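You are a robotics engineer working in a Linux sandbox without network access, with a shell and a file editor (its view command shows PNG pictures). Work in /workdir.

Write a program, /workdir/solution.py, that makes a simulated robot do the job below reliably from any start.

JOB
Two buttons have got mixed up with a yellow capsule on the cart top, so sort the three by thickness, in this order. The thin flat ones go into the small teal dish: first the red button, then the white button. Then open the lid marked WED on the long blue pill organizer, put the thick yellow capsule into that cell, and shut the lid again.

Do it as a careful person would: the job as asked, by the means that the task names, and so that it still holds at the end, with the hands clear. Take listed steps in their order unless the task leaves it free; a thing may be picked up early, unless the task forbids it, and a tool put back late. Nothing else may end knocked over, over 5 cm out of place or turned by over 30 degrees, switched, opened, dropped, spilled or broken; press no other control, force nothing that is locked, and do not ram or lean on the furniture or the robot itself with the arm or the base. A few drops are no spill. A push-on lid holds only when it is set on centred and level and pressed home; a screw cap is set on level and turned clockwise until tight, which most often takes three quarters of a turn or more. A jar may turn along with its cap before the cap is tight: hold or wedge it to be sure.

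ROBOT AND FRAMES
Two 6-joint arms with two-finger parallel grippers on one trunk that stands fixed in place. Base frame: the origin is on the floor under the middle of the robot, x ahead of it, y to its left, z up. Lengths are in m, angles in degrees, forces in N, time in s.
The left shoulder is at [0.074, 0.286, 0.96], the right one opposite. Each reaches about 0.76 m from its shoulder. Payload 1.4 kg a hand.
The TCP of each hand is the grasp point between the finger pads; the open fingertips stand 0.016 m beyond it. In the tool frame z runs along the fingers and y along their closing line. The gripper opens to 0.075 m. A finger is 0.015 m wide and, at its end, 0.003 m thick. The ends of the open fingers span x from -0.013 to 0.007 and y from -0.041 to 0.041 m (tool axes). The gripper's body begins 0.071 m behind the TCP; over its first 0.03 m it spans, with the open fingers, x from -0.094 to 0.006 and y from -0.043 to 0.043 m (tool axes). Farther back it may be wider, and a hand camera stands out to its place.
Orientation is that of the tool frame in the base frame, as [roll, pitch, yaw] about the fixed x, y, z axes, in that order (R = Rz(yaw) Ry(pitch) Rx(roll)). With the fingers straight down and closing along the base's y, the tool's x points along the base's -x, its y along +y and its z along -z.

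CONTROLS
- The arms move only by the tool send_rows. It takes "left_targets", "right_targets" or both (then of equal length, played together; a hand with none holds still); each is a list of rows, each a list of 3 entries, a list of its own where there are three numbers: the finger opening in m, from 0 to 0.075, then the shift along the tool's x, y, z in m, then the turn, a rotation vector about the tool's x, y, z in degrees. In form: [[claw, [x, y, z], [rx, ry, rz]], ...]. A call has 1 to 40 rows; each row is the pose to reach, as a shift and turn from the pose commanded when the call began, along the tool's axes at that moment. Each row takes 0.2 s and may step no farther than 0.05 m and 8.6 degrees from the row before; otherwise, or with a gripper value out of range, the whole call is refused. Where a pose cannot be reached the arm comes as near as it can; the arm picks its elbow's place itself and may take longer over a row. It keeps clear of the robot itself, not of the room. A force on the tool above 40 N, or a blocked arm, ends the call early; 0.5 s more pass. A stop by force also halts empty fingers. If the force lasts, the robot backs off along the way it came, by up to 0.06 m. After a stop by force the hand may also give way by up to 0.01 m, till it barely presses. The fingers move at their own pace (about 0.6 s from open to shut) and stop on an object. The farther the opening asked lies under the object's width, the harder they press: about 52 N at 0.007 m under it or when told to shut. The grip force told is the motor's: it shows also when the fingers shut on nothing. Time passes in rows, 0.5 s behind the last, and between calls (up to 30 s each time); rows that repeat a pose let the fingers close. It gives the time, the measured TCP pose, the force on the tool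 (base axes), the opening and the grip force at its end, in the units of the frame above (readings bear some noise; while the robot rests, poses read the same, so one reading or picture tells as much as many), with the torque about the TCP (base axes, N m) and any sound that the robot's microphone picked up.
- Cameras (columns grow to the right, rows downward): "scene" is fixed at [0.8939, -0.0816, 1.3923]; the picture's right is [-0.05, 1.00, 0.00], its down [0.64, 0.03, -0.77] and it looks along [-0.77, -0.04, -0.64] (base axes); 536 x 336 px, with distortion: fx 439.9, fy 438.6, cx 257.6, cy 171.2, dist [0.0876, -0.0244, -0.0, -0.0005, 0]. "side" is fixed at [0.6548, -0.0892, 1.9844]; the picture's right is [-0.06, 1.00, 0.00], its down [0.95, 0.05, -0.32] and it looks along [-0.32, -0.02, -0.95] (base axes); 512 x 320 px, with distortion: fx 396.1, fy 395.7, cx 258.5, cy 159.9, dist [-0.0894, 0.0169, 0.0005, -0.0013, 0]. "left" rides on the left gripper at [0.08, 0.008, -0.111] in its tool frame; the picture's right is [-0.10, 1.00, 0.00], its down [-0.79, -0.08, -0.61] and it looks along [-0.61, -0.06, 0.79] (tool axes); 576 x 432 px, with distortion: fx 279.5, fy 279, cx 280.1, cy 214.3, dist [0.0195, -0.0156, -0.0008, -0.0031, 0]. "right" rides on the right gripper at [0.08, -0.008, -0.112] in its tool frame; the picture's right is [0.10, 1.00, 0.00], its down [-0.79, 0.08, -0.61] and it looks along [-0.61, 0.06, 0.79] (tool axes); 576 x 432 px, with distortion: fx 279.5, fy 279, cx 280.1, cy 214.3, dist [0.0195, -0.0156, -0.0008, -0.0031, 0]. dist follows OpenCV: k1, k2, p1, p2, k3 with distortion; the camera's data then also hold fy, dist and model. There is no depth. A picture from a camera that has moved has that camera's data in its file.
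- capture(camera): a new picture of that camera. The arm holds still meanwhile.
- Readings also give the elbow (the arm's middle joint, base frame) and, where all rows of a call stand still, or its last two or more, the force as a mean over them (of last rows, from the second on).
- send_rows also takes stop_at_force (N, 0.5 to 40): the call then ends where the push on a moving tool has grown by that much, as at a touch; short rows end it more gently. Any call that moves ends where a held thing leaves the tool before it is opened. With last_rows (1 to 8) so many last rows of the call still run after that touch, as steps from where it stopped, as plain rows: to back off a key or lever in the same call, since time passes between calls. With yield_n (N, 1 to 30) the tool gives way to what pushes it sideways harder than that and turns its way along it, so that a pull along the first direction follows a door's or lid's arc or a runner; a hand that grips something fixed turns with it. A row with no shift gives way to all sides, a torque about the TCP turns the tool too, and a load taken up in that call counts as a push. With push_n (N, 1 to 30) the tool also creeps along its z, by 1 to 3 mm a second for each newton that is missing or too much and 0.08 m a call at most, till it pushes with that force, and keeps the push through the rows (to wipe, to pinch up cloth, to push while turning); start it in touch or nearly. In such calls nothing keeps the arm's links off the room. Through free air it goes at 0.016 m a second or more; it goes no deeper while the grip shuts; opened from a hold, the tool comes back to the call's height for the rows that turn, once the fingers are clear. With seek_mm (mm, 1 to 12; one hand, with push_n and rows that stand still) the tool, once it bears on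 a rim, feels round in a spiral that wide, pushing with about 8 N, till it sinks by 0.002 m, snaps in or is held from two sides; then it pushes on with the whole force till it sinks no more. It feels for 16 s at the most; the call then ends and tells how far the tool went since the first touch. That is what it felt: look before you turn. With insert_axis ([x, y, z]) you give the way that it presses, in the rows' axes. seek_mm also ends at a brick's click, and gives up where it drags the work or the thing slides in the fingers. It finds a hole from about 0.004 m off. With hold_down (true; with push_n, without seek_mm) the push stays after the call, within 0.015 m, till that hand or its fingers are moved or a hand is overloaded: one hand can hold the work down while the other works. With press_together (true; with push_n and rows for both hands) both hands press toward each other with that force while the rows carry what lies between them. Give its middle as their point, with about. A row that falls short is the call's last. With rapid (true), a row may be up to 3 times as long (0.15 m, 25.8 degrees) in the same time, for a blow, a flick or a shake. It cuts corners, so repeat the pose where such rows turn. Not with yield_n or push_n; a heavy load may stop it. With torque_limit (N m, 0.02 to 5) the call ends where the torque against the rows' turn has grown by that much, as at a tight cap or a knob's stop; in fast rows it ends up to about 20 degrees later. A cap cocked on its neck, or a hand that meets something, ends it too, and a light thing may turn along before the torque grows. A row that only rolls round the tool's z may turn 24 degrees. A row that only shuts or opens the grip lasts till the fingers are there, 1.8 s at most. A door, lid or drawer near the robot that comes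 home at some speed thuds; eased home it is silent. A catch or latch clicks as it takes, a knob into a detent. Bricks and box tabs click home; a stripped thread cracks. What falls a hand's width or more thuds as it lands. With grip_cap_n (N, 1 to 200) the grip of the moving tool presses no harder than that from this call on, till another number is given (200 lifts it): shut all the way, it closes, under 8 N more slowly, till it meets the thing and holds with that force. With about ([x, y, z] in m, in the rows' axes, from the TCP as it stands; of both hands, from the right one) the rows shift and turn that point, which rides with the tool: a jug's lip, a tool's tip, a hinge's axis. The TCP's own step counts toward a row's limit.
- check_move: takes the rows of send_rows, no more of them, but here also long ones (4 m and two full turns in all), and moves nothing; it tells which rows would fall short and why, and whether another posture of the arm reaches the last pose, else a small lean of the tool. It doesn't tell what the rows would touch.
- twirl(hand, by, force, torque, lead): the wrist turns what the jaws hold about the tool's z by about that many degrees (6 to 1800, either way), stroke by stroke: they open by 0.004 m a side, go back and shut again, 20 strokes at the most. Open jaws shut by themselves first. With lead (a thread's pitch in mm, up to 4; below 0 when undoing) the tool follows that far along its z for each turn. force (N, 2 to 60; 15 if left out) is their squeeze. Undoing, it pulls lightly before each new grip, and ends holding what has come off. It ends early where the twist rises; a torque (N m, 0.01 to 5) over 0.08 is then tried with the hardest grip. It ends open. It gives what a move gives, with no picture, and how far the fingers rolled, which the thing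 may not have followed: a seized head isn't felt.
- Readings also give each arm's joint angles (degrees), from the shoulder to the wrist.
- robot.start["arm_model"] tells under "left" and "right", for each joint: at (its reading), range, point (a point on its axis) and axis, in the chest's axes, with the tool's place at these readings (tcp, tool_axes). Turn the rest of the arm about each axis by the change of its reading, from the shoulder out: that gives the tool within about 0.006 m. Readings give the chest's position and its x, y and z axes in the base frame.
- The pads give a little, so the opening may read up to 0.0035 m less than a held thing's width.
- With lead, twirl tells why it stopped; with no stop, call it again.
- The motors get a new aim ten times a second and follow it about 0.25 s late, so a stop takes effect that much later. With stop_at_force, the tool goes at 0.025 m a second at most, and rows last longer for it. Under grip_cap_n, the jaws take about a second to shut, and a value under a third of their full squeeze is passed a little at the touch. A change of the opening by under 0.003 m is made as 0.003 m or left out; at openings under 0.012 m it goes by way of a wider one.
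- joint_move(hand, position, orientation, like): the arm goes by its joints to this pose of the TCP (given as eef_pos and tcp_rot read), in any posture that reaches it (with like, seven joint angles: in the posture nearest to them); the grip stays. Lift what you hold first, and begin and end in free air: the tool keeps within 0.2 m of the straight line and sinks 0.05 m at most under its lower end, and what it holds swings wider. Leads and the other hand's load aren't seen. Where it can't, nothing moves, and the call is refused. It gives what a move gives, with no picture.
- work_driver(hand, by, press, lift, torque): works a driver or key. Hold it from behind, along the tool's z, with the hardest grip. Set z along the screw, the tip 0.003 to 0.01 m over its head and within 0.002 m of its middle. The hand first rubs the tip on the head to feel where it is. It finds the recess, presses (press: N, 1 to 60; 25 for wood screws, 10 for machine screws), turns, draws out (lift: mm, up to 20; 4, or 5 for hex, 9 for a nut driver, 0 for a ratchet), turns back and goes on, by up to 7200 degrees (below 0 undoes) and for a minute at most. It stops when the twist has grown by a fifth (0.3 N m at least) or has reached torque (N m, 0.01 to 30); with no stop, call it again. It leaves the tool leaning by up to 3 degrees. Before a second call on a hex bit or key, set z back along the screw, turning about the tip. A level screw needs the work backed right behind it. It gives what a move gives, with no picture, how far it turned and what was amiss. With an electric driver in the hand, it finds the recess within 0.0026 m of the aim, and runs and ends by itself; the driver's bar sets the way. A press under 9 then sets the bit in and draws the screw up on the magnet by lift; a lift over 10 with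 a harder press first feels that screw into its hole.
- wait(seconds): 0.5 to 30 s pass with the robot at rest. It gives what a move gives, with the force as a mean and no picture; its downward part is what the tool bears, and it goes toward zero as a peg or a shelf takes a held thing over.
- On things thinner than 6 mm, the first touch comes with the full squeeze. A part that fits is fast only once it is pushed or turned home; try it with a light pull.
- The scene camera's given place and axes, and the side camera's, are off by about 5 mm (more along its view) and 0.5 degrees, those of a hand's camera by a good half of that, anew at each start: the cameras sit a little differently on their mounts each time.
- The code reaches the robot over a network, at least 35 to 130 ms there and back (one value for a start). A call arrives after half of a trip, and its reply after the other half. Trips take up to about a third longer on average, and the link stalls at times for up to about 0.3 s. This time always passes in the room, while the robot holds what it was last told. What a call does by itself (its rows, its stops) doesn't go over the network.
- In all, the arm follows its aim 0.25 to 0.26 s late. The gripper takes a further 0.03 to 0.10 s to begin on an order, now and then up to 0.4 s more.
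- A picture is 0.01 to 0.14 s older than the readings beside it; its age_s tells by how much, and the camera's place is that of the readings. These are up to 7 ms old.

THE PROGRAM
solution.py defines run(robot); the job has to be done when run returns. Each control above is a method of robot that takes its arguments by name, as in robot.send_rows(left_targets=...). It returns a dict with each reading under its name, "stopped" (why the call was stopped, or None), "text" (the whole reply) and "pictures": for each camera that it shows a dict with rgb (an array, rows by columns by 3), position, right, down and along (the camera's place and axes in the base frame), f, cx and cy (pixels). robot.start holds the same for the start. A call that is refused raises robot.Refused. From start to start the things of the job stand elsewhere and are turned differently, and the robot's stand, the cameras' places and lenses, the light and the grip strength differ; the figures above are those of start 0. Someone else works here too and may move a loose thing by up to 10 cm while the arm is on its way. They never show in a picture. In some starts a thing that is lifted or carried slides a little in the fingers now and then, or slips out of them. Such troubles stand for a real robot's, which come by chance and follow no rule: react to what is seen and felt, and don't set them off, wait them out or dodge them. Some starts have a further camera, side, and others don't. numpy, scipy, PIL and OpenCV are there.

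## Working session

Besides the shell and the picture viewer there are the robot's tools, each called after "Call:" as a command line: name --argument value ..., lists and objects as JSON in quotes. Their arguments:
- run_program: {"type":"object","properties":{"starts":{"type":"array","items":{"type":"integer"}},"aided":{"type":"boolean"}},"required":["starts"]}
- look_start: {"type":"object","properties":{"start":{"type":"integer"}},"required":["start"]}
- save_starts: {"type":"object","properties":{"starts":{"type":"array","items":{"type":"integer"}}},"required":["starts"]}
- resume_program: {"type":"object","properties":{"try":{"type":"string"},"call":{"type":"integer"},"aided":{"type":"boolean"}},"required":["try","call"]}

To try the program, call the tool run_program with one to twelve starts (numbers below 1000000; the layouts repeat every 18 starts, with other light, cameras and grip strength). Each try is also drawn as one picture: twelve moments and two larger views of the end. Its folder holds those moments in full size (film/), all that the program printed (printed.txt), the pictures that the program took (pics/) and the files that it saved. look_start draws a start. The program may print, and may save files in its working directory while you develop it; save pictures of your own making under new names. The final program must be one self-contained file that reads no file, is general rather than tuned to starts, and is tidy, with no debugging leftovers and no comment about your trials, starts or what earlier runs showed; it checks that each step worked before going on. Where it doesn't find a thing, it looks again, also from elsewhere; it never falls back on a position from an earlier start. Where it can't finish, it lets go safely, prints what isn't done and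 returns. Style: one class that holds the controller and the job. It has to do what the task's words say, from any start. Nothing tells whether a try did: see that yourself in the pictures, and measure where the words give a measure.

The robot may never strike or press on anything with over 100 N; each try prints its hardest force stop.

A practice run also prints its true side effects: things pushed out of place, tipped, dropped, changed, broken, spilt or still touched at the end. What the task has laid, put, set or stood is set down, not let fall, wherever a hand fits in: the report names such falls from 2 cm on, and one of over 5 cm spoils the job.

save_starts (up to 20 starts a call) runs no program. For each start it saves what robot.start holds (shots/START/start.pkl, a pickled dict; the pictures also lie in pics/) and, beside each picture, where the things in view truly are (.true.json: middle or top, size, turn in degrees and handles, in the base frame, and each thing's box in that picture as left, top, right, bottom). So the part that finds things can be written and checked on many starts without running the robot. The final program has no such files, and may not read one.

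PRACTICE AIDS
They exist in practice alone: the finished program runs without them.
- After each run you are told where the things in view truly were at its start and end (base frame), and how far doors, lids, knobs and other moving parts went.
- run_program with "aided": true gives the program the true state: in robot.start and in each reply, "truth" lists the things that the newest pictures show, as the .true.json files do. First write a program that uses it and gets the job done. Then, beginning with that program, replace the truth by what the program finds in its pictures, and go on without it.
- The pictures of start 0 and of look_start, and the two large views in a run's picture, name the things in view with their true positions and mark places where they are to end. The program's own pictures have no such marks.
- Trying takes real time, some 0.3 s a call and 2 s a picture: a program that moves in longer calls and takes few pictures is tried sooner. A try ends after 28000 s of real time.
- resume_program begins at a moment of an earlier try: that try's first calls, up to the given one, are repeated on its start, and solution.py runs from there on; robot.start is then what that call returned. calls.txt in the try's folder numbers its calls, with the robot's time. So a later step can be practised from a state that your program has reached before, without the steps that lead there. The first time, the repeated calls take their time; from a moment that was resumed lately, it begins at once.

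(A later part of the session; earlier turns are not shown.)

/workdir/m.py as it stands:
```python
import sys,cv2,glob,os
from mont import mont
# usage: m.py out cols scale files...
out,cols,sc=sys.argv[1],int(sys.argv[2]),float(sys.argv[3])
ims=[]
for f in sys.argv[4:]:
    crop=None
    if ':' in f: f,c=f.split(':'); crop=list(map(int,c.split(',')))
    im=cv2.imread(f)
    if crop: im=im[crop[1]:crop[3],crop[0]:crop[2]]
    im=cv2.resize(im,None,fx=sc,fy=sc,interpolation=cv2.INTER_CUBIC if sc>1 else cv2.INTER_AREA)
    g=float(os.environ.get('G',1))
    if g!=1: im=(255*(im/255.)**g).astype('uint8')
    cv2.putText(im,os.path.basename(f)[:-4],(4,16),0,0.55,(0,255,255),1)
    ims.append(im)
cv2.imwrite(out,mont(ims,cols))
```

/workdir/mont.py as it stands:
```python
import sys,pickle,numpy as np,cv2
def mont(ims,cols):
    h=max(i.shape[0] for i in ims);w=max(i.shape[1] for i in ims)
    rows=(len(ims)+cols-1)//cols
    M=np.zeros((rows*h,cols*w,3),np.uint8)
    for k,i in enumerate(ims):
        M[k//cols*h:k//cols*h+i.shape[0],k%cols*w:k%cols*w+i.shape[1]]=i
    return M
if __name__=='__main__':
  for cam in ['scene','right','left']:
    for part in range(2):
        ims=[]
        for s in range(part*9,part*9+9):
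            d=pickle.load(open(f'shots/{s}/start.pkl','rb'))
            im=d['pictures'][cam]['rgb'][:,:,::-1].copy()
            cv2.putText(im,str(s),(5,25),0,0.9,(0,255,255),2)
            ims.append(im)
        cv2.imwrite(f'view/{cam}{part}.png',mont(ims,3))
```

Call:
resume_program --try "019_start7" --call 51

```text
start 7: the program ran to its end; ended at 199 s after 56 calls; force stops 0; side effects: capsule1 is still touched; picture: runs/020_start7/film.png
truly, at the start (base frame, m): coat button middle [0.376, 0.009, 0.802], turned 1.0 degrees; pill dish middle [0.506, -0.164, 0.81], turned 165.0 degrees; coat button middle [0.393, -0.073, 0.802], turned -55.0 degrees; morning pill organizer wednesday lid middle [0.493, 0.07, 0.826], turned to -0.0 degrees (shut 0.0, open 110.0); fish oil capsule middle [0.386, 0.18, 0.805], turned 166.0 degrees; morning pill organizer wednesday cell top [0.498, 0.07, 0.804], turned -90.0 degrees; microwave power dial middle [0.383, 0.37, 1.04], turned to 180.0 degrees (shut 0.0, open 180.0); microwave timer middle [0.383, 0.37, 0.93], turned to 0.0 degrees (shut 0.0, open 200.0); morning pill organizer monday lid middle [0.493, 0.141, 0.826], turned to -0.0 degrees (shut 0.0, open 110.0); morning pill organizer sunday lid middle [0.493, 0.177, 0.826], turned to -0.0 degrees (shut 0.0, open 110.0); morning pill organizer tuesday lid middle [0.493, 0.106, 0.826], turned to -0.0 degrees (shut 0.0, open 110.0); morning pill organizer thursday lid middle [0.493, 0.034, 0.826], turned to -0.0 degrees (shut 0.0, open 110.0); morning pill organizer middle [0.498, 0.07, 0.812], turned -90.0 degrees; morning pill organizer friday lid middle [0.493, -0.002, 0.826], turned to -0.0 degrees (shut 0.0, open 110.0); morning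 pill organizer saturday lid middle [0.493, -0.037, 0.826], turned to -0.0 degrees (shut 0.0, open 110.0); cart leaf bracket middle [0.339, 0.384, 0.733], turned to 0.0 degrees (shut 0.0, open 90.0)
truly, at the end (base frame, m): coat button middle [0.376, 0.009, 0.802], turned 1.0 degrees; pill dish middle [0.506, -0.164, 0.81], turned 165.0 degrees; coat button middle [0.393, -0.073, 0.802], turned -55.0 degrees; morning pill organizer wednesday lid middle [0.493, 0.07, 0.826], turned to -0.0 degrees (shut 0.0, open 110.0); fish oil capsule middle [0.386, 0.176, 0.805], turned 167.0 degrees; morning pill organizer wednesday cell top [0.498, 0.07, 0.804], turned -90.0 degrees; morning pill organizer sunday lid middle [0.493, 0.177, 0.826], turned to -0.0 degrees (shut 0.0, open 110.0); morning pill organizer monday lid middle [0.493, 0.141, 0.826], turned to -0.0 degrees (shut 0.0, open 110.0); morning pill organizer tuesday lid middle [0.493, 0.106, 0.826], turned to -0.0 degrees (shut 0.0, open 110.0); morning pill organizer middle [0.498, 0.07, 0.812], turned -90.0 degrees; morning pill organizer thursday lid middle [0.493, 0.034, 0.826], turned to -0.0 degrees (shut 0.0, open 110.0); morning pill organizer friday lid middle [0.493, -0.002, 0.826], turned to -0.0 degrees (shut 0.0, open 110.0); microwave timer middle [0.383, 0.37, 0.93], turned to 0.0 degrees (shut 0.0, open 200.0); cart leaf bracket middle [0.339, 0.384, 0.733], turned to 0.0 degrees (shut 0.0, open 90.0); morning pill organizer saturday lid middle [0.493, -0.037, 0.826], turned to -0.0 degrees (shut 0.0, open 110.0); microwave power dial middle [0.383, 0.37, 1.04], turned to 180.0 degrees (shut 0.0, open 180.0)
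truly, parts that move: morning pill organizer wednesday lid turns from 0 (shut) to 110 (open) degrees: -0 at the start, -0 to -0 on the way, -0 at the end; microwave power dial turns from 0 (shut) to 180 (open) degrees: 180 at the start, 180 to 180 on the way, 180 at the end; microwave timer turns from 0 (shut) to 200 (open) degrees: 0 at the start, 0 to 0 on the way, 0 at the end; morning pill organizer monday lid turns from 0 (shut) to 110 (open) degrees: -0 at the start, -0 to -0 on the way, -0 at the end; morning pill organizer sunday lid turns from 0 (shut) to 110 (open) degrees: -0 at the start, -0 to -0 on the way, -0 at the end; morning pill organizer tuesday lid turns from 0 (shut) to 110 (open) degrees: -0 at the start, -0 to -0 on the way, -0 at the end; morning pill organizer thursday lid turns from 0 (shut) to 110 (open) degrees: -0 at the start, -0 to -0 on the way, -0 at the end; morning pill organizer friday lid turns from 0 (shut) to 110 (open) degrees: -0 at the start, -0 to -0 on the way, -0 at the end
0.009 3 [(9.2, 0.6), (9.2, 0.4), (9.2, 0.4)]
0.009 3 [(8.6, 5.0), (8.4, 4.9), (8.4, 5.3)]
0.009 3 [(8.4, 7.3), (8.8, 3.1), (8.8, 3.4)]
0.009 3 [(8.1, 8.8), (8.6, 5.0), (8.6, 5.3)]
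0.0085 3 [(8.6, 5.2), (8.6, 4.7), (8.6, 4.6)]
0.0085 3 [(8.4, 7.2), (8.4, 6.9), (8.4, 7.0)]
0.0085 3 [(8.4, 7.3), (8.4, 7.3), (8.4, 6.9)]
0.0085 3 [(8.1, 8.2), (8.4, 5.7), (8.4, 6.8)]
0.008 3 [(8.1, 8.5), (8.1, 8.6), (8.1, 8.5)]
0.008 3 [(8.1, 9.9), (8.1, 9.5), (8.1, 9.9)]
0.008 3 [(8.1, 10.3), (8.4, 6.2), (8.4, 5.8)]
0.008 3 [(8.1, 9.6, 'STOP'), (8.1, 9.1), (8.1, 9.5)]
0.009 3 [(8.1, 9.9), (8.8, 3.8), (8.8, 3.5)]
0.009 3 [(7.0, 17.8), (8.4, 1.9), (8.4, 1.9)]
```

```bash
cd /workdir && cat > solution.py <<'EOF'
def run(robot):
    def grip(g, cap, n=3):
        r = robot.send_rows(left_targets=[[g, [0,0,0], [0,0,0]]] * n, grip_cap_n=cap)
        return (round(r['left_finger_gap']*1000,1), r['left_grasp_force'], *(['STOP'] if r['stopped'] else []))
    for o, g in [(0.0135,0.009)]*8 + [(0.0135,0.0085)]*8 + [(0.024,0.009)]*6 + [(0.024,0.0085)]*6:
        print(grip(o, 200), g, [grip(g, 200, 1) for _ in range(2)], flush=True)
EOF
```

```text
(no output)
```

Call:
resume_program --try "019_start7" --call 51

```text
start 7: the program ran to its end; ended at 222 s after 84 calls; force stops 0; side effects: none; picture: runs/021_start7/film.png
truly, at the start (base frame, m): coat button middle [0.376, 0.009, 0.802], turned 1.0 degrees; pill dish middle [0.506, -0.164, 0.81], turned 165.0 degrees; coat button middle [0.393, -0.073, 0.802], turned -55.0 degrees; morning pill organizer wednesday lid middle [0.493, 0.07, 0.826], turned to -0.0 degrees (shut 0.0, open 110.0); fish oil capsule middle [0.386, 0.18, 0.805], turned 166.0 degrees; morning pill organizer wednesday cell top [0.498, 0.07, 0.804], turned -90.0 degrees; microwave power dial middle [0.383, 0.37, 1.04], turned to 180.0 degrees (shut 0.0, open 180.0); microwave timer middle [0.383, 0.37, 0.93],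 turned to 0.0 degrees (shut 0.0, open 200.0); morning pill organizer monday lid middle [0.493, 0.141, 0.826], turned to -0.0 degrees (shut 0.0, open 110.0); morning pill organizer sunday lid middle [0.493, 0.177, 0.826], turned to -0.0 degrees (shut 0.0, open 110.0); morning pill organizer tuesday lid middle [0.493, 0.106, 0.826], turned to -0.0 degrees (shut 0.0, open 110.0); morning pill organizer thursday lid middle [0.493, 0.034, 0.826], turned to -0.0 degrees (shut 0.0, open 110.0); morning pill organizer middle [0.498, 0.07, 0.812], turned -90.0 degrees; morning pill organizer friday lid middle [0.493, -0.002, 0.826], turned to -0.0 degrees (shut 0.0, open 110.0); morning pill organizer saturday lid middle [0.493, -0.037, 0.826], turned to -0.0 degrees (shut 0.0, open 110.0); cart leaf bracket middle [0.339, 0.384, 0.733], turned to 0.0 degrees (shut 0.0, open 90.0)
truly, at the end (base frame, m): coat button middle [0.376, 0.009, 0.802], turned 1.0 degrees; pill dish middle [0.506, -0.164, 0.81], turned 165.0 degrees; coat button middle [0.393, -0.073, 0.802], turned -55.0 degrees; morning pill organizer wednesday lid middle [0.493, 0.07, 0.826], turned to -0.0 degrees (shut 0.0, open 110.0); fish oil capsule middle [0.386, 0.174, 0.804], turned 167.0 degrees; morning pill organizer wednesday cell top [0.498, 0.07, 0.804], turned -90.0 degrees; morning pill organizer sunday lid middle [0.493, 0.177, 0.826], turned to -0.0 degrees (shut 0.0, open 110.0); morning pill organizer monday lid middle [0.493, 0.141, 0.826], turned to -0.0 degrees (shut 0.0, open 110.0); morning pill organizer tuesday lid middle [0.493, 0.106, 0.826], turned to -0.0 degrees (shut 0.0, open 110.0); morning pill organizer middle [0.498, 0.07, 0.812], turned -90.0 degrees; morning pill organizer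 thursday lid middle [0.493, 0.034, 0.826], turned to -0.0 degrees (shut 0.0, open 110.0); morning pill organizer friday lid middle [0.493, -0.002, 0.826], turned to -0.0 degrees (shut 0.0, open 110.0); cart leaf bracket middle [0.339, 0.384, 0.733], turned to 0.0 degrees (shut 0.0, open 90.0); morning pill organizer saturday lid middle [0.493, -0.037, 0.826], turned to -0.0 degrees (shut 0.0, open 110.0); microwave power dial middle [0.383, 0.37, 1.04], turned to 180.0 degrees (shut 0.0, open 180.0); cart drop leaf middle [0.315, 0.35, 0.539], turned to -0.0 degrees (shut 0.0, open 90.0)
truly, parts that move: morning pill organizer wednesday lid turns from 0 (shut) to 110 (open) degrees: -0 at the start, -0 to -0 on the way, -0 at the end; microwave power dial turns from 0 (shut) to 180 (open) degrees: 180 at the start, 180 to 180 on the way, 180 at the end; microwave timer turns from 0 (shut) to 200 (open) degrees: 0 at the start, 0 to 0 on the way, 0 at the end; morning pill organizer monday lid turns from 0 (shut) to 110 (open) degrees: -0 at the start, -0 to -0 on the way, -0 at the end; morning pill organizer sunday lid turns from 0 (shut) to 110 (open) degrees: -0 at the start, -0 to -0 on the way, -0 at the end; morning pill organizer tuesday lid turns from 0 (shut) to 110 (open) degrees: -0 at the start, -0 to -0 on the way, -0 at the end; morning pill organizer thursday lid turns from 0 (shut) to 110 (open) degrees: -0 at the start, -0 to -0 on the way, -0 at the end; morning pill organizer friday lid turns from 0 (shut) to 110 (open) degrees: -0 at the start, -0 to -0 on the way, -0 at the end
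(13.2, 0.5) 0.009 [(8.8, 2.8), (8.8, 2.4)]
(13.9, 0.0) 0.009 [(12.1, 0.1), (8.6, 1.6)]
(13.6, 0.2) 0.009 [(9.2, 0.2), (9.2, 0.2)]
(13.2, 0.0) 0.009 [(8.8, 1.9), (8.6, 1.5)]
(13.6, 0.0) 0.009 [(9.2, 0.4), (9.2, 0.2)]
(13.2, 0.0) 0.009 [(8.8, 1.3), (8.8, 1.2)]
(13.6, 0.0) 0.009 [(9.5, 0.6), (9.5, 0.2)]
(13.2, 0.0) 0.009 [(8.8, 0.2), (8.8, 0.6)]
(13.6, 0.1) 0.0085 [(9.5, 0.3), (9.5, 0.3)]
(13.4, 0.0) 0.0085 [(8.1, 2.1), (8.8, 0.1)]
(13.9, 0.2) 0.0085 [(7.9, 1.5), (7.9, 1.1)]
(13.9, 0.1) 0.0085 [(7.9, 1.4), (7.9, 1.3)]
(13.9, 0.0) 0.0085 [(7.9, 0.9), (7.9, 0.8)]
(13.9, 0.1) 0.0085 [(7.9, 1.4), (7.9, 1.0)]
(13.9, 0.0) 0.0085 [(7.9, 1.3), (7.9, 1.6)]
(13.9, 0.1) 0.0085 [(7.7, 1.7), (7.7, 1.6)]
(23.5, 0.1) 0.009 [(9.2, 0.1), (9.2, 0.1)]
(24.0, 0.1) 0.009 [(9.9, 0.0), (9.9, 0.1)]
(23.8, 0.0) 0.009 [(9.2, 0.1), (9.2, 0.0)]
(24.0, 0.0) 0.009 [(8.1, 0.4), (8.1, 0.3)]
(24.0, 0.0) 0.009 [(9.7, 0.1), (9.7, 0.0)]
(23.3, 0.1) 0.009 [(8.8, 0.4), (8.8, 0.1)]
(23.5, 0.1) 0.0085 [(9.2, 0.1), (9.2, 0.1)]
(24.2, 0.1) 0.0085 [(8.1, 0.2), (8.1, 0.0)]
(24.2, 0.0) 0.0085 [(8.4, 0.7), (8.4, 1.0)]
(24.2, 0.1) 0.0085 [(8.1, 0.0), (8.1, 0.1)]
(24.0, 0.0) 0.0085 [(8.6, 3.4), (8.6, 3.0)]
(23.3, 0.1) 0.0085 [(8.8, 0.1), (8.8, 0.0)]
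```

```bash
cd /workdir && cat > solution.py <<'EOF'
def run(robot):
    def grip(g, cap, n=3):
        r = robot.send_rows(left_targets=[[g, [0,0,0], [0,0,0]]] * n, grip_cap_n=cap)
        return (round(r['left_finger_gap']*1000,1), r['left_grasp_force'], *(['STOP'] if r['stopped'] else []))
    for o, g, cap in [(0.034,0.0085,3)]*6 + [(0.034,0.0085,1)]*5 + [(0.034,0.0085,5)]*6 + [(0.034,0.0085,7.5)]*6:
        grip(o, 200)
        print(g, cap, [grip(g, cap, n) for n in (1,1,6)], flush=True)
EOF
```

```text
(no output)
```

Call:
resume_program --try "019_start0" --call 24

```text
start 0: the program ran to its end; ended at 208 s after 92 calls; force stops 0; side effects: capsule1 is still touched; picture: runs/022_start0/film.png
truly, at the start (base frame, m): coat button middle [0.356, -0.119, 0.802], turned -9.0 degrees; pill dish middle [0.47, -0.217, 0.81], turned 0.0 degrees; coat button middle [0.379, -0.207, 0.802], turned 74.0 degrees; morning pill organizer wednesday lid middle [0.465, -0.027, 0.826], turned to -0.0 degrees (shut 0.0, open 110.0); fish oil capsule middle [0.38, 0.039, 0.805], turned 160.0 degrees; morning pill organizer wednesday cell top [0.47, -0.027, 0.804], turned -90.0 degrees; morning pill organizer saturday lid middle [0.465, -0.134, 0.826], turned to -0.0 degrees (shut 0.0, open 110.0); morning pill organizer monday lid middle [0.465, 0.044, 0.826], turned to -0.0 degrees (shut 0.0, open 110.0); morning pill organizer friday lid middle [0.465, -0.099, 0.826], turned to -0.0 degrees (shut 0.0, open 110.0); morning pill organizer sunday lid middle [0.465, 0.08, 0.826], turned to -0.0 degrees (shut 0.0, open 110.0); morning pill organizer tuesday lid middle [0.465, 0.009, 0.826], turned to -0.0 degrees (shut 0.0, open 110.0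); morning pill organizer thursday lid middle [0.465, -0.063, 0.826], turned to -0.0 degrees (shut 0.0, open 110.0); morning pill organizer middle [0.47, -0.027, 0.812], turned -90.0 degrees; microwave timer middle [0.383, 0.32, 0.93], turned to 0.0 degrees (shut 0.0, open 200.0); cart leaf bracket middle [0.339, 0.334, 0.733], turned to 0.0 degrees (shut 0.0, open 90.0); lid middle [0.75, -0.237, 1.01], turned 90.0 degrees
truly, at the end (base frame, m): coat button middle [0.356, -0.119, 0.802], turned -9.0 degrees; pill dish middle [0.47, -0.217, 0.81], turned 0.0 degrees; coat button middle [0.379, -0.207, 0.802], turned 74.0 degrees; morning pill organizer wednesday lid middle [0.465, -0.027, 0.826], turned to -0.0 degrees (shut 0.0, open 110.0); fish oil capsule middle [0.377, 0.039, 0.804], turned 162.0 degrees; morning pill organizer wednesday cell top [0.47, -0.027, 0.804], turned -90.0 degrees; morning pill organizer monday lid middle [0.465, 0.044, 0.826], turned to -0.0 degrees (shut 0.0, open 110.0); morning pill organizer tuesday lid middle [0.465, 0.009, 0.826], turned to -0.0 degrees (shut 0.0, open 110.0); morning pill organizer sunday lid middle [0.465, 0.08, 0.826], turned to -0.0 degrees (shut 0.0, open 110.0); morning pill organizer middle [0.47, -0.027, 0.812], turned -90.0 degrees; morning pill organizer thursday lid middle [0.465, -0.063, 0.826], turned to -0.0 degrees (shut 0.0, open 110.0); morning pill organizer friday lid middle [0.465, -0.099, 0.826], turned to -0.0 degrees (shut 0.0, open 110.0); morning pill organizer saturday lid middle [0.465, -0.134, 0.826], turned to -0.0 degrees (shut 0.0, open 110.0); microwave timer middle [0.383, 0.32, 0.93], turned to 0.0 degrees (shut 0.0, open 200.0); cart leaf bracket middle [0.339, 0.334, 0.733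], turned to 0.0 degrees (shut 0.0, open 90.0); cart drop leaf middle [0.315, 0.3, 0.539], turned to -0.0 degrees (shut 0.0, open 90.0)
truly, parts that move: morning pill organizer wednesday lid turns from 0 (shut) to 110 (open) degrees: -0 at the start, -0 to -0 on the way, -0 at the end; morning pill organizer saturday lid turns from 0 (shut) to 110 (open) degrees: -0 at the start, -0 to -0 on the way, -0 at the end; morning pill organizer monday lid turns from 0 (shut) to 110 (open) degrees: -0 at the start, -0 to -0 on the way, -0 at the end; morning pill organizer friday lid turns from 0 (shut) to 110 (open) degrees: -0 at the start, -0 to -0 on the way, -0 at the end; morning pill organizer sunday lid turns from 0 (shut) to 110 (open) degrees: -0 at the start, -0 to -0 on the way, -0 at the end; morning pill organizer tuesday lid turns from 0 (shut) to 110 (open) degrees: -0 at the start, -0 to -0 on the way, -0 at the end; morning pill organizer thursday lid turns from 0 (shut) to 110 (open) degrees: -0 at the start, -0 to -0 on the way, -0 at the end; microwave timer turns from 0 (shut) to 200 (open) degrees: 0 at the start, 0 to 0 on the way, 0 at the end
0.0085 3 [(6.8, 24.3), (9.3, 0.0), (9.3, 0.2)]
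0.0085 3 [(8.7, 0.1), (8.7, 0.3), (8.7, 0.2)]
0.0085 3 [(8.2, 2.5), (8.2, 1.5), (8.2, 2.6)]
0.0085 3 [(8.6, 1.6), (8.4, 1.0), (8.4, 1.5)]
0.0085 3 [(8.9, 0.0), (8.9, 0.0), (8.9, 0.1)]
0.0085 3 [(8.2, 2.8), (8.2, 2.6), (8.2, 2.7)]
0.0085 1 [(8.6, 1.5), (8.6, 1.5), (8.6, 0.9)]
0.0085 1 [(8.9, 0.1), (8.9, 0.0), (8.9, 0.1)]
0.0085 1 [(8.4, 1.9), (8.4, 1.3), (8.4, 1.8)]
0.0085 1 [(8.7, 0.7), (8.7, 0.9), (8.7, 0.4)]
0.0085 1 [(6.7, 21.1), (6.8, 21.0), (8.0, 3.8)]
0.0085 5 [(9.9, 0.1), (9.9, 0.0), (9.9, 0.1)]
0.0085 5 [(8.2, 3.0), (8.2, 2.5), (8.2, 2.9)]
0.0085 5 [(8.4, 1.7), (8.4, 1.6), (8.4, 1.4)]
0.0085 5 [(7.2, 12.8), (8.7, 0.9), (8.7, 0.4)]
0.0085 5 [(8.0, 3.0), (8.0, 2.9), (8.0, 3.2)]
0.0085 5 [(8.6, 1.7), (8.6, 1.9), (8.6, 1.5)]
0.0085 7.5 [(6.8, 22.8), (8.0, 2.2), (8.0, 2.6)]
0.0085 7.5 [(8.2, 0.8), (8.2, 1.1), (8.2, 1.8)]
0.0085 7.5 [(8.6, 0.0), (8.6, 0.6), (8.6, 0.5)]
0.0085 7.5 [(7.8, 3.6), (7.8, 3.9), (7.8, 3.9)]
0.0085 7.5 [(8.2, 2.2), (8.2, 2.7), (8.2, 2.3)]
0.0085 7.5 [(8.4, 1.0), (8.4, 0.2), (8.4, 0.5)]
```

```bash
cd /workdir && cat > solution.py <<'EOF'
def run(robot):
    def grip(g, cap, n=3):
        r = robot.send_rows(left_targets=[[g, [0,0,0], [0,0,0]]] * n, grip_cap_n=cap)
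        return (round(r['left_finger_gap']*1000,1), r['left_grasp_force'], *(['STOP'] if r['stopped'] else []))
    for o, g, cap in [(0.0145,0.0085,7)]*10 + [(0.0145,0.0085,3)]*8 + [(0.0115,0.0084,7)]*10:
        grip(0.024, 200)
        print(grip(o, 200), g, cap, [grip(g, cap, n) for n in (1,3)], flush=True)
EOF
```

```text
(no output)
```

Call:
resume_program --try "019_start0" --call 24

```text
start 0: the program ran to its end; ended at 203 s after 112 calls; force stops 0; side effects: none; picture: runs/023_start0/film.png
truly, at the start (base frame, m): coat button middle [0.356, -0.119, 0.802], turned -9.0 degrees; pill dish middle [0.47, -0.217, 0.81], turned 0.0 degrees; coat button middle [0.379, -0.207, 0.802], turned 74.0 degrees; morning pill organizer wednesday lid middle [0.465, -0.027, 0.826], turned to -0.0 degrees (shut 0.0, open 110.0); fish oil capsule middle [0.38, 0.039, 0.805], turned 160.0 degrees; morning pill organizer wednesday cell top [0.47, -0.027, 0.804], turned -90.0 degrees; morning pill organizer saturday lid middle [0.465, -0.134, 0.826], turned to -0.0 degrees (shut 0.0, open 110.0); morning pill organizer monday lid middle [0.465, 0.044, 0.826], turned to -0.0 degrees (shut 0.0, open 110.0); morning pill organizer friday lid middle [0.465, -0.099, 0.826], turned to -0.0 degrees (shut 0.0, open 110.0); morning pill organizer sunday lid middle [0.465, 0.08, 0.826], turned to -0.0 degrees (shut 0.0, open 110.0); morning pill organizer tuesday lid middle [0.465, 0.009, 0.826], turned to -0.0 degrees (shut 0.0, open 110.0); morning pill organizer thursday lid middle [0.465, -0.063, 0.826], turned to -0.0 degrees (shut 0.0, open 110.0); morning pill organizer middle [0.47, -0.027, 0.812], turned -90.0 degrees; microwave timer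 middle [0.383, 0.32, 0.93], turned to 0.0 degrees (shut 0.0, open 200.0); cart leaf bracket middle [0.339, 0.334, 0.733], turned to 0.0 degrees (shut 0.0, open 90.0); lid middle [0.75, -0.237, 1.01], turned 90.0 degrees
truly, at the end (base frame, m): coat button middle [0.356, -0.119, 0.802], turned -9.0 degrees; pill dish middle [0.47, -0.217, 0.81], turned 0.0 degrees; coat button middle [0.379, -0.207, 0.802], turned 74.0 degrees; morning pill organizer wednesday lid middle [0.465, -0.027, 0.826], turned to -0.0 degrees (shut 0.0, open 110.0); fish oil capsule middle [0.379, 0.039, 0.805], turned 162.0 degrees; morning pill organizer wednesday cell top [0.47, -0.027, 0.804], turned -90.0 degrees; morning pill organizer monday lid middle [0.465, 0.044, 0.826], turned to -0.0 degrees (shut 0.0, open 110.0); morning pill organizer tuesday lid middle [0.465, 0.009, 0.826], turned to -0.0 degrees (shut 0.0, open 110.0); morning pill organizer sunday lid middle [0.465, 0.08, 0.826], turned to -0.0 degrees (shut 0.0, open 110.0); morning pill organizer middle [0.47, -0.027, 0.812], turned -90.0 degrees; morning pill organizer thursday lid middle [0.465, -0.063, 0.826], turned to -0.0 degrees (shut 0.0, open 110.0); morning pill organizer friday lid middle [0.465, -0.099, 0.826], turned to -0.0 degrees (shut 0.0, open 110.0); morning pill organizer saturday lid middle [0.465, -0.134, 0.826], turned to -0.0 degrees (shut 0.0, open 110.0); cart leaf bracket middle [0.339, 0.334, 0.733], turned to 0.0 degrees (shut 0.0, open 90.0); cart drop leaf middle [0.315, 0.3, 0.539], turned to -0.0 degrees (shut 0.0, open 90.0); microwave cord middle [0.75, 0.164, 0.812]
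truly, parts that move: morning pill organizer wednesday lid turns from 0 (shut) to 110 (open) degrees: -0 at the start, -0 to -0 on the way, -0 at the end; morning pill organizer saturday lid turns from 0 (shut) to 110 (open) degrees: -0 at the start, -0 to -0 on the way, -0 at the end; morning pill organizer monday lid turns from 0 (shut) to 110 (open) degrees: -0 at the start, -0 to -0 on the way, -0 at the end; morning pill organizer friday lid turns from 0 (shut) to 110 (open) degrees: -0 at the start, -0 to -0 on the way, -0 at the end; morning pill organizer sunday lid turns from 0 (shut) to 110 (open) degrees: -0 at the start, -0 to -0 on the way, -0 at the end; morning pill organizer tuesday lid turns from 0 (shut) to 110 (open) degrees: -0 at the start, -0 to -0 on the way, -0 at the end; morning pill organizer thursday lid turns from 0 (shut) to 110 (open) degrees: -0 at the start, -0 to -0 on the way, -0 at the end; microwave timer turns from 0 (shut) to 200 (open) degrees: 0 at the start, 0 to 0 on the way, 0 at the end
(15.0, 0.0) 0.0085 7 [(8.7, 3.5), (8.7, 4.0)]
(14.6, 0.0) 0.0085 7 [(8.0, 13.6), (8.7, 3.3)]
(14.8, 0.0) 0.0085 7 [(8.2, 13.6), (8.9, 2.7)]
(14.8, 0.0) 0.0085 7 [(8.2, 13.2), (8.4, 7.2)]
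(14.4, 0.0) 0.0085 7 [(8.0, 17.2), (8.7, 4.1)]
(14.6, 0.1) 0.0085 7 [(8.2, 14.7), (8.9, 3.2)]
(14.8, 0.1) 0.0085 7 [(8.2, 13.1), (8.9, 2.8)]
(14.8, 0.1) 0.0085 7 [(8.2, 13.3), (8.9, 3.1)]
(14.8, 0.1) 0.0085 7 [(8.2, 11.7), (8.9, 3.1)]
(14.8, 0.2) 0.0085 7 [(8.2, 12.6), (8.9, 3.9)]
(14.8, 0.0) 0.0085 3 [(8.2, 13.0), (8.9, 3.5)]
(14.8, 0.0) 0.0085 3 [(8.2, 12.1), (8.9, 2.7)]
(14.8, 0.1) 0.0085 3 [(8.2, 12.0), (8.9, 2.8)]
(14.8, 0.0) 0.0085 3 [(8.7, 4.9), (8.7, 4.4)]
(14.6, 0.0) 0.0085 3 [(8.2, 15.2), (8.4, 9.0)]
(14.3, 0.2) 0.0085 3 [(7.8, 16.4), (8.6, 4.5)]
(14.4, 0.0) 0.0085 3 [(8.0, 15.8), (8.7, 3.6)]
(14.8, 0.0) 0.0085 3 [(8.2, 12.7), (8.4, 7.5)]
(11.2, 0.0) 0.0084 7 [(8.4, 8.4), (8.4, 8.4)]
(11.2, 0.0) 0.0084 7 [(8.4, 9.0), (8.9, 3.0)]
(12.0, 0.1) 0.0084 7 [(8.7, 4.2), (8.7, 4.3)]
(11.8, 0.0) 0.0084 7 [(8.6, 5.9), (8.6, 5.9)]
(11.6, 0.0) 0.0084 7 [(8.4, 6.9), (8.4, 7.5)]
(11.2, 0.2) 0.0084 7 [(6.7, 23.0, 'STOP'), (9.3, 0.0)]
(11.4, 0.1) 0.0084 7 [(7.6, 4.9), (7.6, 4.8)]
(11.6, 0.1) 0.0084 7 [(8.0, 3.3), (8.0, 3.5)]
(12.0, 0.0) 0.0084 7 [(8.4, 2.5), (8.4, 2.3)]
(11.2, 0.1) 0.0084 7 [(12.5, 1.1), (9.3, 0.1)]
```

```bash
cd /workdir
G=0.8 python3 m.py view/a.png 3 0.45 runs/019_start7/o017_left.jpg runs/019_start7/o028_left.jpg runs/019_start7/o030_left.jpg runs/019_start7/o034_left.jpg runs/019_start7/o037_left.jpg runs/019_start7/o046_left.jpg
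```

```text
(no output)
```

View /workdir/view/a.png

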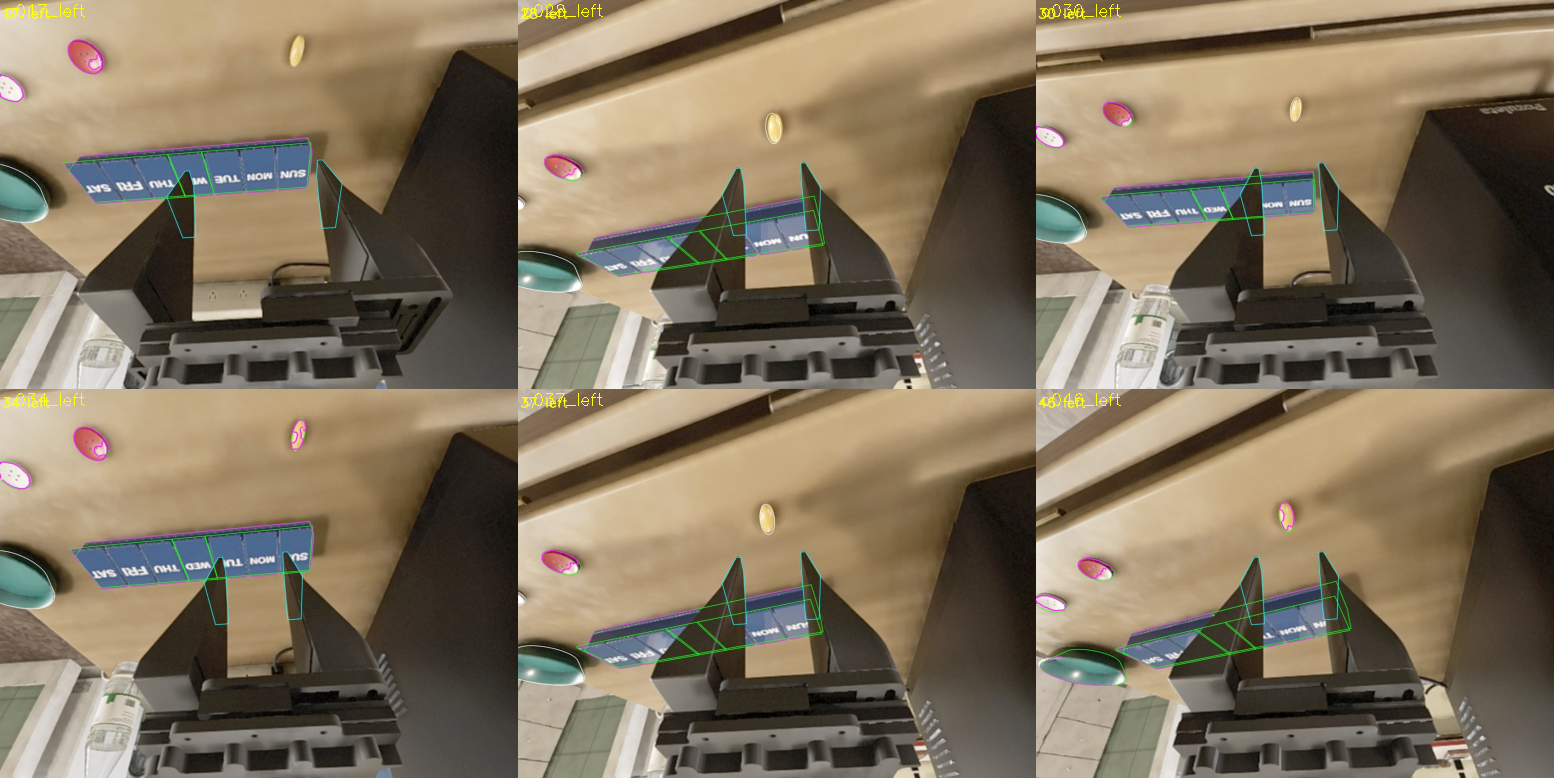

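```bash
cd /workdir && wc -l src/*.py && cat src/a_head.py src/a_init.py
```

```text
  256 src/a_head.py
   34 src/a_init.py
  324 src/b_vision.py
  130 src/c_motion.py
  121 src/d_plan.py
  111 src/dev.py
  346 src/e_job.py
 1322 total
"""Put two buttons into a dish and a capsule into the WED cell of a pill organizer.

The arms' readings are off by millimetres and degrees, so every picture is used twice: the
outlines of the known shapes tell where the things are, and also where the camera truly is.
Lengths are in metres and angles in degrees.
"""
from functools import lru_cache
from itertools import product
from types import SimpleNamespace

import cv2
import numpy as np
from scipy import ndimage
from scipy.optimize import least_squares
from scipy.spatial.transform import Rotation

HANDS = ("left", "right")
SIDE = {"left": 1, "right": -1}
RED, WHITE, CAPSULE, DISH, ORGANIZER = "red button", "white button", "capsule", "dish", "organizer"
SMALL = (RED, WHITE, CAPSULE)
DAYS = ("SUN", "MON", "TUE", "WED", "THU", "FRI", "SAT")
UP = np.array([0.0, 0.0, 1.0])

# The organizer's frame: origin under its middle, x toward the hinges, y along the row of cells.
BODY = np.array([0.025, 0.126, 0.024])
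CELL_PITCH, CELL_FLOOR = 0.0357, 0.004
LID_LENGTH, LID_WIDTH, LID_TOP = 0.0613, 0.034, 0.0256
HINGE_X, HINGE_Z = 0.0255, 0.025
BUTTON_RADIUS, BUTTON_HEIGHT = 0.0126, 0.003
CAPSULE_RADII = np.array([0.012, 0.005, 0.005])
DISH_RADIUS, DISH_FOOT, DISH_HEIGHT, DISH_FLOOR = 0.0502, 0.034, 0.0202, 0.006

# A finger's sections: place along the tool's z, its two edges in x, and its thickness.
FINGER = ((0.016, -0.0057, 0.0052, 0.0026), (-0.006, -0.028, 0.0037, 0.0079),
          (-0.024, -0.045, 0.005, 0.013), (-0.054, -0.075, 0.006, 0.023), (-0.071, -0.094, 0.006, 0.023))
FINGER_END = FINGER[0][0]
TIP = np.array([0.0, 0.0, FINGER_END])
HEEL = TIP + [FINGER[0][2], 0.0, 0.0]
OPEN, CARRY = 0.075, 0.04
JOINT_LAG = np.array([0.1, 0.55, 0.4, 0.2, 0.2, 0.2])
ELBOW, LEAST_BEND, MOST_LEAD = 2, 30.0, 8.3
JOINT_STIFFNESS = np.array([1.4, 1.4, 1.4, 0.35, 0.2, 0.2])


def turn(axis, degrees):
    return Rotation.from_euler(axis, degrees, degrees=True).as_matrix()


def from_vector(degrees):
    return cv2.Rodrigues(np.radians(np.asarray(degrees, float)))[0]


def to_vector(matrix):
    return Rotation.from_matrix(matrix).as_rotvec(degrees=True)


def hand_axes(yaw, lean, roll=0.0):
    """Tool axes with the fingers leant from straight down toward a heading, then rolled."""
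    return turn("z", yaw) @ turn("y", 180 - lean) @ turn("z", roll)


def between(start, end, step, swing, least=1):
    """Poses after one pose up to another, in steps of at most this length and this turn."""
    shift, spin = end[0] - start[0], to_vector(end[1] @ start[1].T)
    count = max(int(max(np.linalg.norm(shift) / step, np.linalg.norm(spin) / swing)) + 1, least)
    return [(start[0] + shift * k / count, from_vector(spin * k / count) @ start[1]) for k in range(1, count + 1)]


def box(xs, ys, zs):
    return np.array(list(product(xs, ys, zs)), float)


def ring(radius, height, count=32):
    angle = np.arange(count) * 2 * np.pi / count
    return np.c_[radius * np.cos(angle), radius * np.sin(angle), np.full(count, height)]


def ellipsoid(radii):
    slices = [ring(np.sin(a), np.cos(a), 20) for a in np.linspace(0.05, np.pi - 0.05, 15)]
    return np.concatenate(slices)[:, ::-1] * radii


SOLIDS = {
    RED: np.r_[ring(BUTTON_RADIUS, 0), ring(BUTTON_RADIUS, BUTTON_HEIGHT)],
    WHITE: np.r_[ring(BUTTON_RADIUS, 0), ring(BUTTON_RADIUS, BUTTON_HEIGHT)],
    CAPSULE: ellipsoid(CAPSULE_RADII) + CAPSULE_RADII[2] * UP,
    DISH: np.r_[ring(DISH_FOOT, 0, 48), ring(DISH_RADIUS, DISH_HEIGHT, 48)],
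}
LINES = [np.ones((1, 27), np.uint8), np.ones((27, 1), np.uint8), np.eye(21, dtype=np.uint8),
         np.eye(21, dtype=np.uint8)[::-1].copy()]


def organizer_solids(cell_y, lid_angle):
    """The body, the shut lids on either side of a cell, and that cell's lid."""
    front, end = HINGE_X - LID_LENGTH, 3 * CELL_PITCH + LID_WIDTH / 2
    lid = box((-LID_LENGTH, 0), (cell_y - LID_WIDTH / 2, cell_y + LID_WIDTH / 2),
              (BODY[2] - HINGE_Z, LID_TOP - HINGE_Z))
    solids = [box((-BODY[0], BODY[0]), (-BODY[1], BODY[1]), (0, BODY[2])),
              lid @ turn("y", lid_angle).T + [HINGE_X, 0, HINGE_Z]]
    for side in (-1, 1):
        solids.append(box((front, HINGE_X), (cell_y + side * LID_WIDTH / 2, side * end),
                          (BODY[2], LID_TOP)))
    return solids


def lid_point(radius, angle):
    """A point of the cell's lid, this far from the hinge."""
    return [HINGE_X, 0, HINGE_Z] + turn("y", angle) @ [-radius, 0, 0]


def finger_solids(gap, sections):
    return [np.concatenate([box((far, near), (side * gap / 2, side * (gap / 2 + thick)), (z,))
                            for z, far, near, thick in sections]) for side in (-1, 1)]


@lru_cache
def hand_points(gap):
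    """Points that outline the gripper, its camera and the wrist, in the tool's frame."""
    sections = np.array(FINGER)[::-1]
    points = []
    for z in np.arange(FINGER_END, sections[0, 0], -0.005):
        far, near, thick = (np.interp(z, sections[:, 0], sections[:, k]) for k in (1, 2, 3))
        points.append(box(np.linspace(far, near, 4), np.outer((-1, 1), (gap / 2, gap / 2 + thick)).ravel(), (z,)))
    points.append(box(np.linspace(-0.094, 0.02, 7), np.linspace(-0.048, 0.048, 7), (-0.071, -0.088, -0.105)))
    points.append(box((0.055, 0.08, 0.105), np.linspace(-0.028, 0.028, 4), np.linspace(-0.098, -0.145, 4)))
    points += [ring(radius, z, 12) for radius, z in ((0.04, -0.13), (0.04, -0.16), (0.06, -0.2))]
    return np.concatenate(points)


def tip_pose(point, axes, tip=TIP):
    """The pose that brings a point of the tool, by default between the fingertips, to a place."""
    return point - axes @ tip, axes


def shifted(pose, shift):
    return pose[0] + shift, pose[1]


def box_distance(points, low, high):
    beyond = np.maximum(low - points, points - high)
    return np.linalg.norm(np.maximum(beyond, 0), axis=1) + np.minimum(beyond.max(1), 0)


def silhouette(solid, position, axes):
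    local = (solid - position) @ axes
    flat = local[:, :2] / np.maximum(local[:, 2:], 0.01)
    return flat[cv2.convexHull(flat.astype(np.float32), returnPoints=False).ravel()]


def outline_error(rays, solids, position, axes):
    """Signed distance of image points, at unit focal length, from the solids' joint outline."""
    error = np.full(len(rays), np.inf)
    for solid in solids:
        hull = silhouette(solid, position, axes)
        edge = np.roll(hull, -1, 0) - hull
        normal = np.c_[edge[:, 1], -edge[:, 0]] / np.linalg.norm(edge, axis=1)[:, None]
        error = np.minimum(error, (rays @ normal.T - (normal * hull).sum(1)).max(1))
    return error


def soften(error, scale):
    """Residuals whose squares add up to a Cauchy loss."""
    return np.sign(error) * scale * np.sqrt(np.log1p((error / scale) ** 2))


def trace(mask, score, backdrop, reach=2.5):
    """Subpixel points on the rim of a mask, where a trusted backdrop lies outside of it."""
    contours = cv2.findContours(mask.astype(np.uint8), cv2.RETR_EXTERNAL, cv2.CHAIN_APPROX_NONE)[0]
    if not contours:
        return np.zeros((0, 2))
    rim = np.concatenate(contours).reshape(-1, 2)
    smooth = cv2.GaussianBlur(mask.astype(np.float32), (0, 0), 1.5)
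    normal = -np.c_[cv2.Sobel(smooth, -1, 1, 0)[rim[:, 1], rim[:, 0]],
                    cv2.Sobel(smooth, -1, 0, 1)[rim[:, 1], rim[:, 0]]]
    normal /= np.linalg.norm(normal, axis=1)[:, None] + 1e-9
    steps = np.linspace(-reach, reach + 1, 15)
    across = rim[:, None] + normal[:, None] * steps[:, None]
    value = ndimage.map_coordinates(score, [across[..., 1], across[..., 0]], order=1, mode="nearest")
    inside, outside = value[:, :2].mean(1), value[:, -2:].mean(1)
    share = np.clip((value - outside[:, None]) / (inside - outside + 1e-9)[:, None], 0, 1)
    offset = steps[0] + ((share[:, 1:] + share[:, :-1]) / 2 * np.diff(steps)).sum(1)
    beyond = rim + normal * (reach + 1.5)
    trusted = ndimage.map_coordinates(backdrop.astype(np.uint8), beyond.T[::-1], order=0) > 0
    return (rim + normal * offset[:, None])[trusted & (inside > outside) & normal.any(1)]


def to_rays(view, pixels):
    if len(pixels) == 0:
        return np.zeros((0, 2))
    pixels = np.array(pixels, float).reshape(-1, 1, 2)
    return cv2.undistortPoints(pixels, view.matrix, view.dist).reshape(-1, 2)


def evidence(view, rim, mask):
    """Rays through the rim of a thing, and a few through its inside."""
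    inside = np.argwhere(ndimage.binary_erosion(mask))[:, ::-1]
    return to_rays(view, rim), to_rays(view, inside[::len(inside) // 40 + 1])


def misfit(view, seen, solids, position, axes):
    """Pixels by which a rim lies off the solids' outline, and by which an inside lies beyond it."""
    error = outline_error(np.concatenate(seen), solids, position, axes) * view.focal
    return error[:len(seen[0])], np.maximum(error[len(seen[0]):], 0)


def to_pixels(view, points):
    """Where points of the room show in a view; far outside it if they can't be seen."""
    local = (np.asarray(points, float) - view.position) @ view.axes
    x, y = np.moveaxis(local[..., :2] / np.maximum(local[..., 2:], 1e-3), -1, 0)
    k1, k2, p1, p2, k3 = view.dist
    r2 = x * x + y * y
    gain = 1 + r2 * (k1 + r2 * (k2 + r2 * k3))
    bent = np.stack([x * gain + 2 * p1 * x * y + p2 * (r2 + 2 * x * x),
                     y * gain + 2 * p2 * x * y + p1 * (r2 + 2 * y * y)], -1)
    pixels = bent * np.diag(view.matrix)[:2] + view.matrix[:2, 2]
    return np.where((r2 < 2.5)[..., None], pixels, -1e4)


def on_level(view, rays, height):
    """Where rays meet a level plane; very far off if they pass above it."""
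    way = np.c_[rays, np.ones(len(rays))] @ view.axes.T
    return view.position + way * ((height - view.position[2]) / np.minimum(way[:, 2:], -1e-4))


def sample(view, image, points):
    """An image's values at a two-dimensional array of points of the room."""
    pixels = to_pixels(view, points).astype(np.float32)
    return cv2.remap(image.astype(np.float32), pixels[..., 0], pixels[..., 1], cv2.INTER_LINEAR)


def grid(xs, ys, height):
    return np.stack(np.broadcast_arrays(xs[:, None], ys[None, :], height), -1)


def colours(rgb):
    """Masks of the colours that matter, and for each thing a score that is high on it."""
    red, green, blue = np.moveaxis(rgb, -1, 0)
    r, g, b = np.moveaxis(cv2.GaussianBlur(rgb, (0, 0), 0.8), -1, 0)
    total = r + g + b + 15
    masks = {
        "wood": ((r - b) / total > 0.05) & (r > 20) & (g > 0.5 * r) & (g < 1.05 * r) & (g > b),
        "bluish": (b - g) / total > -0.012,
        ORGANIZER: ((b - r) / total > 0.08) & ((b - g) / total > 0.06),
        DISH: ((g - r) / total > 0.07) & ((b - g) / total < 0.05) & (b > 0.65 * g),
        RED: ((r - g) / total > 0.24) & ((g - b) / total < 0.1),
    }
    near_wood = masks["wood"] & (cv2.blur(masks[ORGANIZER].astype(np.float32), (121, 121)) > 0.001)
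    warmth = np.median(((r + g) / 2 / (b + 1))[near_wood]) if near_wood.any() else 2.0
    scores = {
        ORGANIZER: blue - red,
        DISH: green + blue - 2 * red,
        RED: red - 2 * green + blue,
        WHITE: rgb.min(2) - 0.8 / warmth * rgb.max(2),
        CAPSULE: (red + green) / 2 - 0.75 * warmth * blue,
    }
    return masks, scores

class PillSorter:
    """The controller and the job."""

    def __init__(self, robot):
        self.robot = robot
        self.reading = dict(robot.start)
        self.arms = {hand: self.make_arm(hand) for hand in HANDS}
        self.error = {camera: np.zeros(6) for camera in robot.start["pictures"]}
        self.aligned = set()
        self.top = self.reading["chest position"][2] - 0.15
        self.things = {}
        self.cell_y, self.lid_angle = 0.0, 0.0
        self.free_to = -np.inf
        self.hand = None
        self.clicked = False

    def make_arm(self, hand):
        model, picture = self.reading["arm_model"][hand], self.reading["pictures"][hand]
        joints = [k for k, axis in enumerate(model["axis"]) if any(axis)]
        chest, chest_axes = np.array(self.reading["chest position"]), np.array(self.reading["chest axes"])
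        position, tool = self.read_pose(hand)
        place = tool.T @ (picture["position"] - position)
        axes = tool.T @ np.array([picture["right"], picture["down"], picture["along"]]).T
        return SimpleNamespace(
            joints=joints, angles=np.array(model["at"])[joints], limits=np.array(model["range"])[joints],
            points=np.array(model["point"])[joints] @ chest_axes + chest,
            axes=np.array(model["axis"])[joints] @ chest_axes, tcp=position, tool=tool,
            camera_given=place, camera_place=place, camera_axes=Rotation.from_matrix(axes).as_matrix(),
            calibrated=False, parked=False, gap=min(self.reading[hand + "_finger_gap"], OPEN), aim=(position, tool),
            lead=np.array([-JOINT_LAG, JOINT_LAG]), rising=np.zeros(len(joints), int))

    def read_pose(self, hand):
        return np.array(self.reading[hand + "_eef_pos"]), turn("xyz", self.reading[hand + "_tcp_rot"])
```

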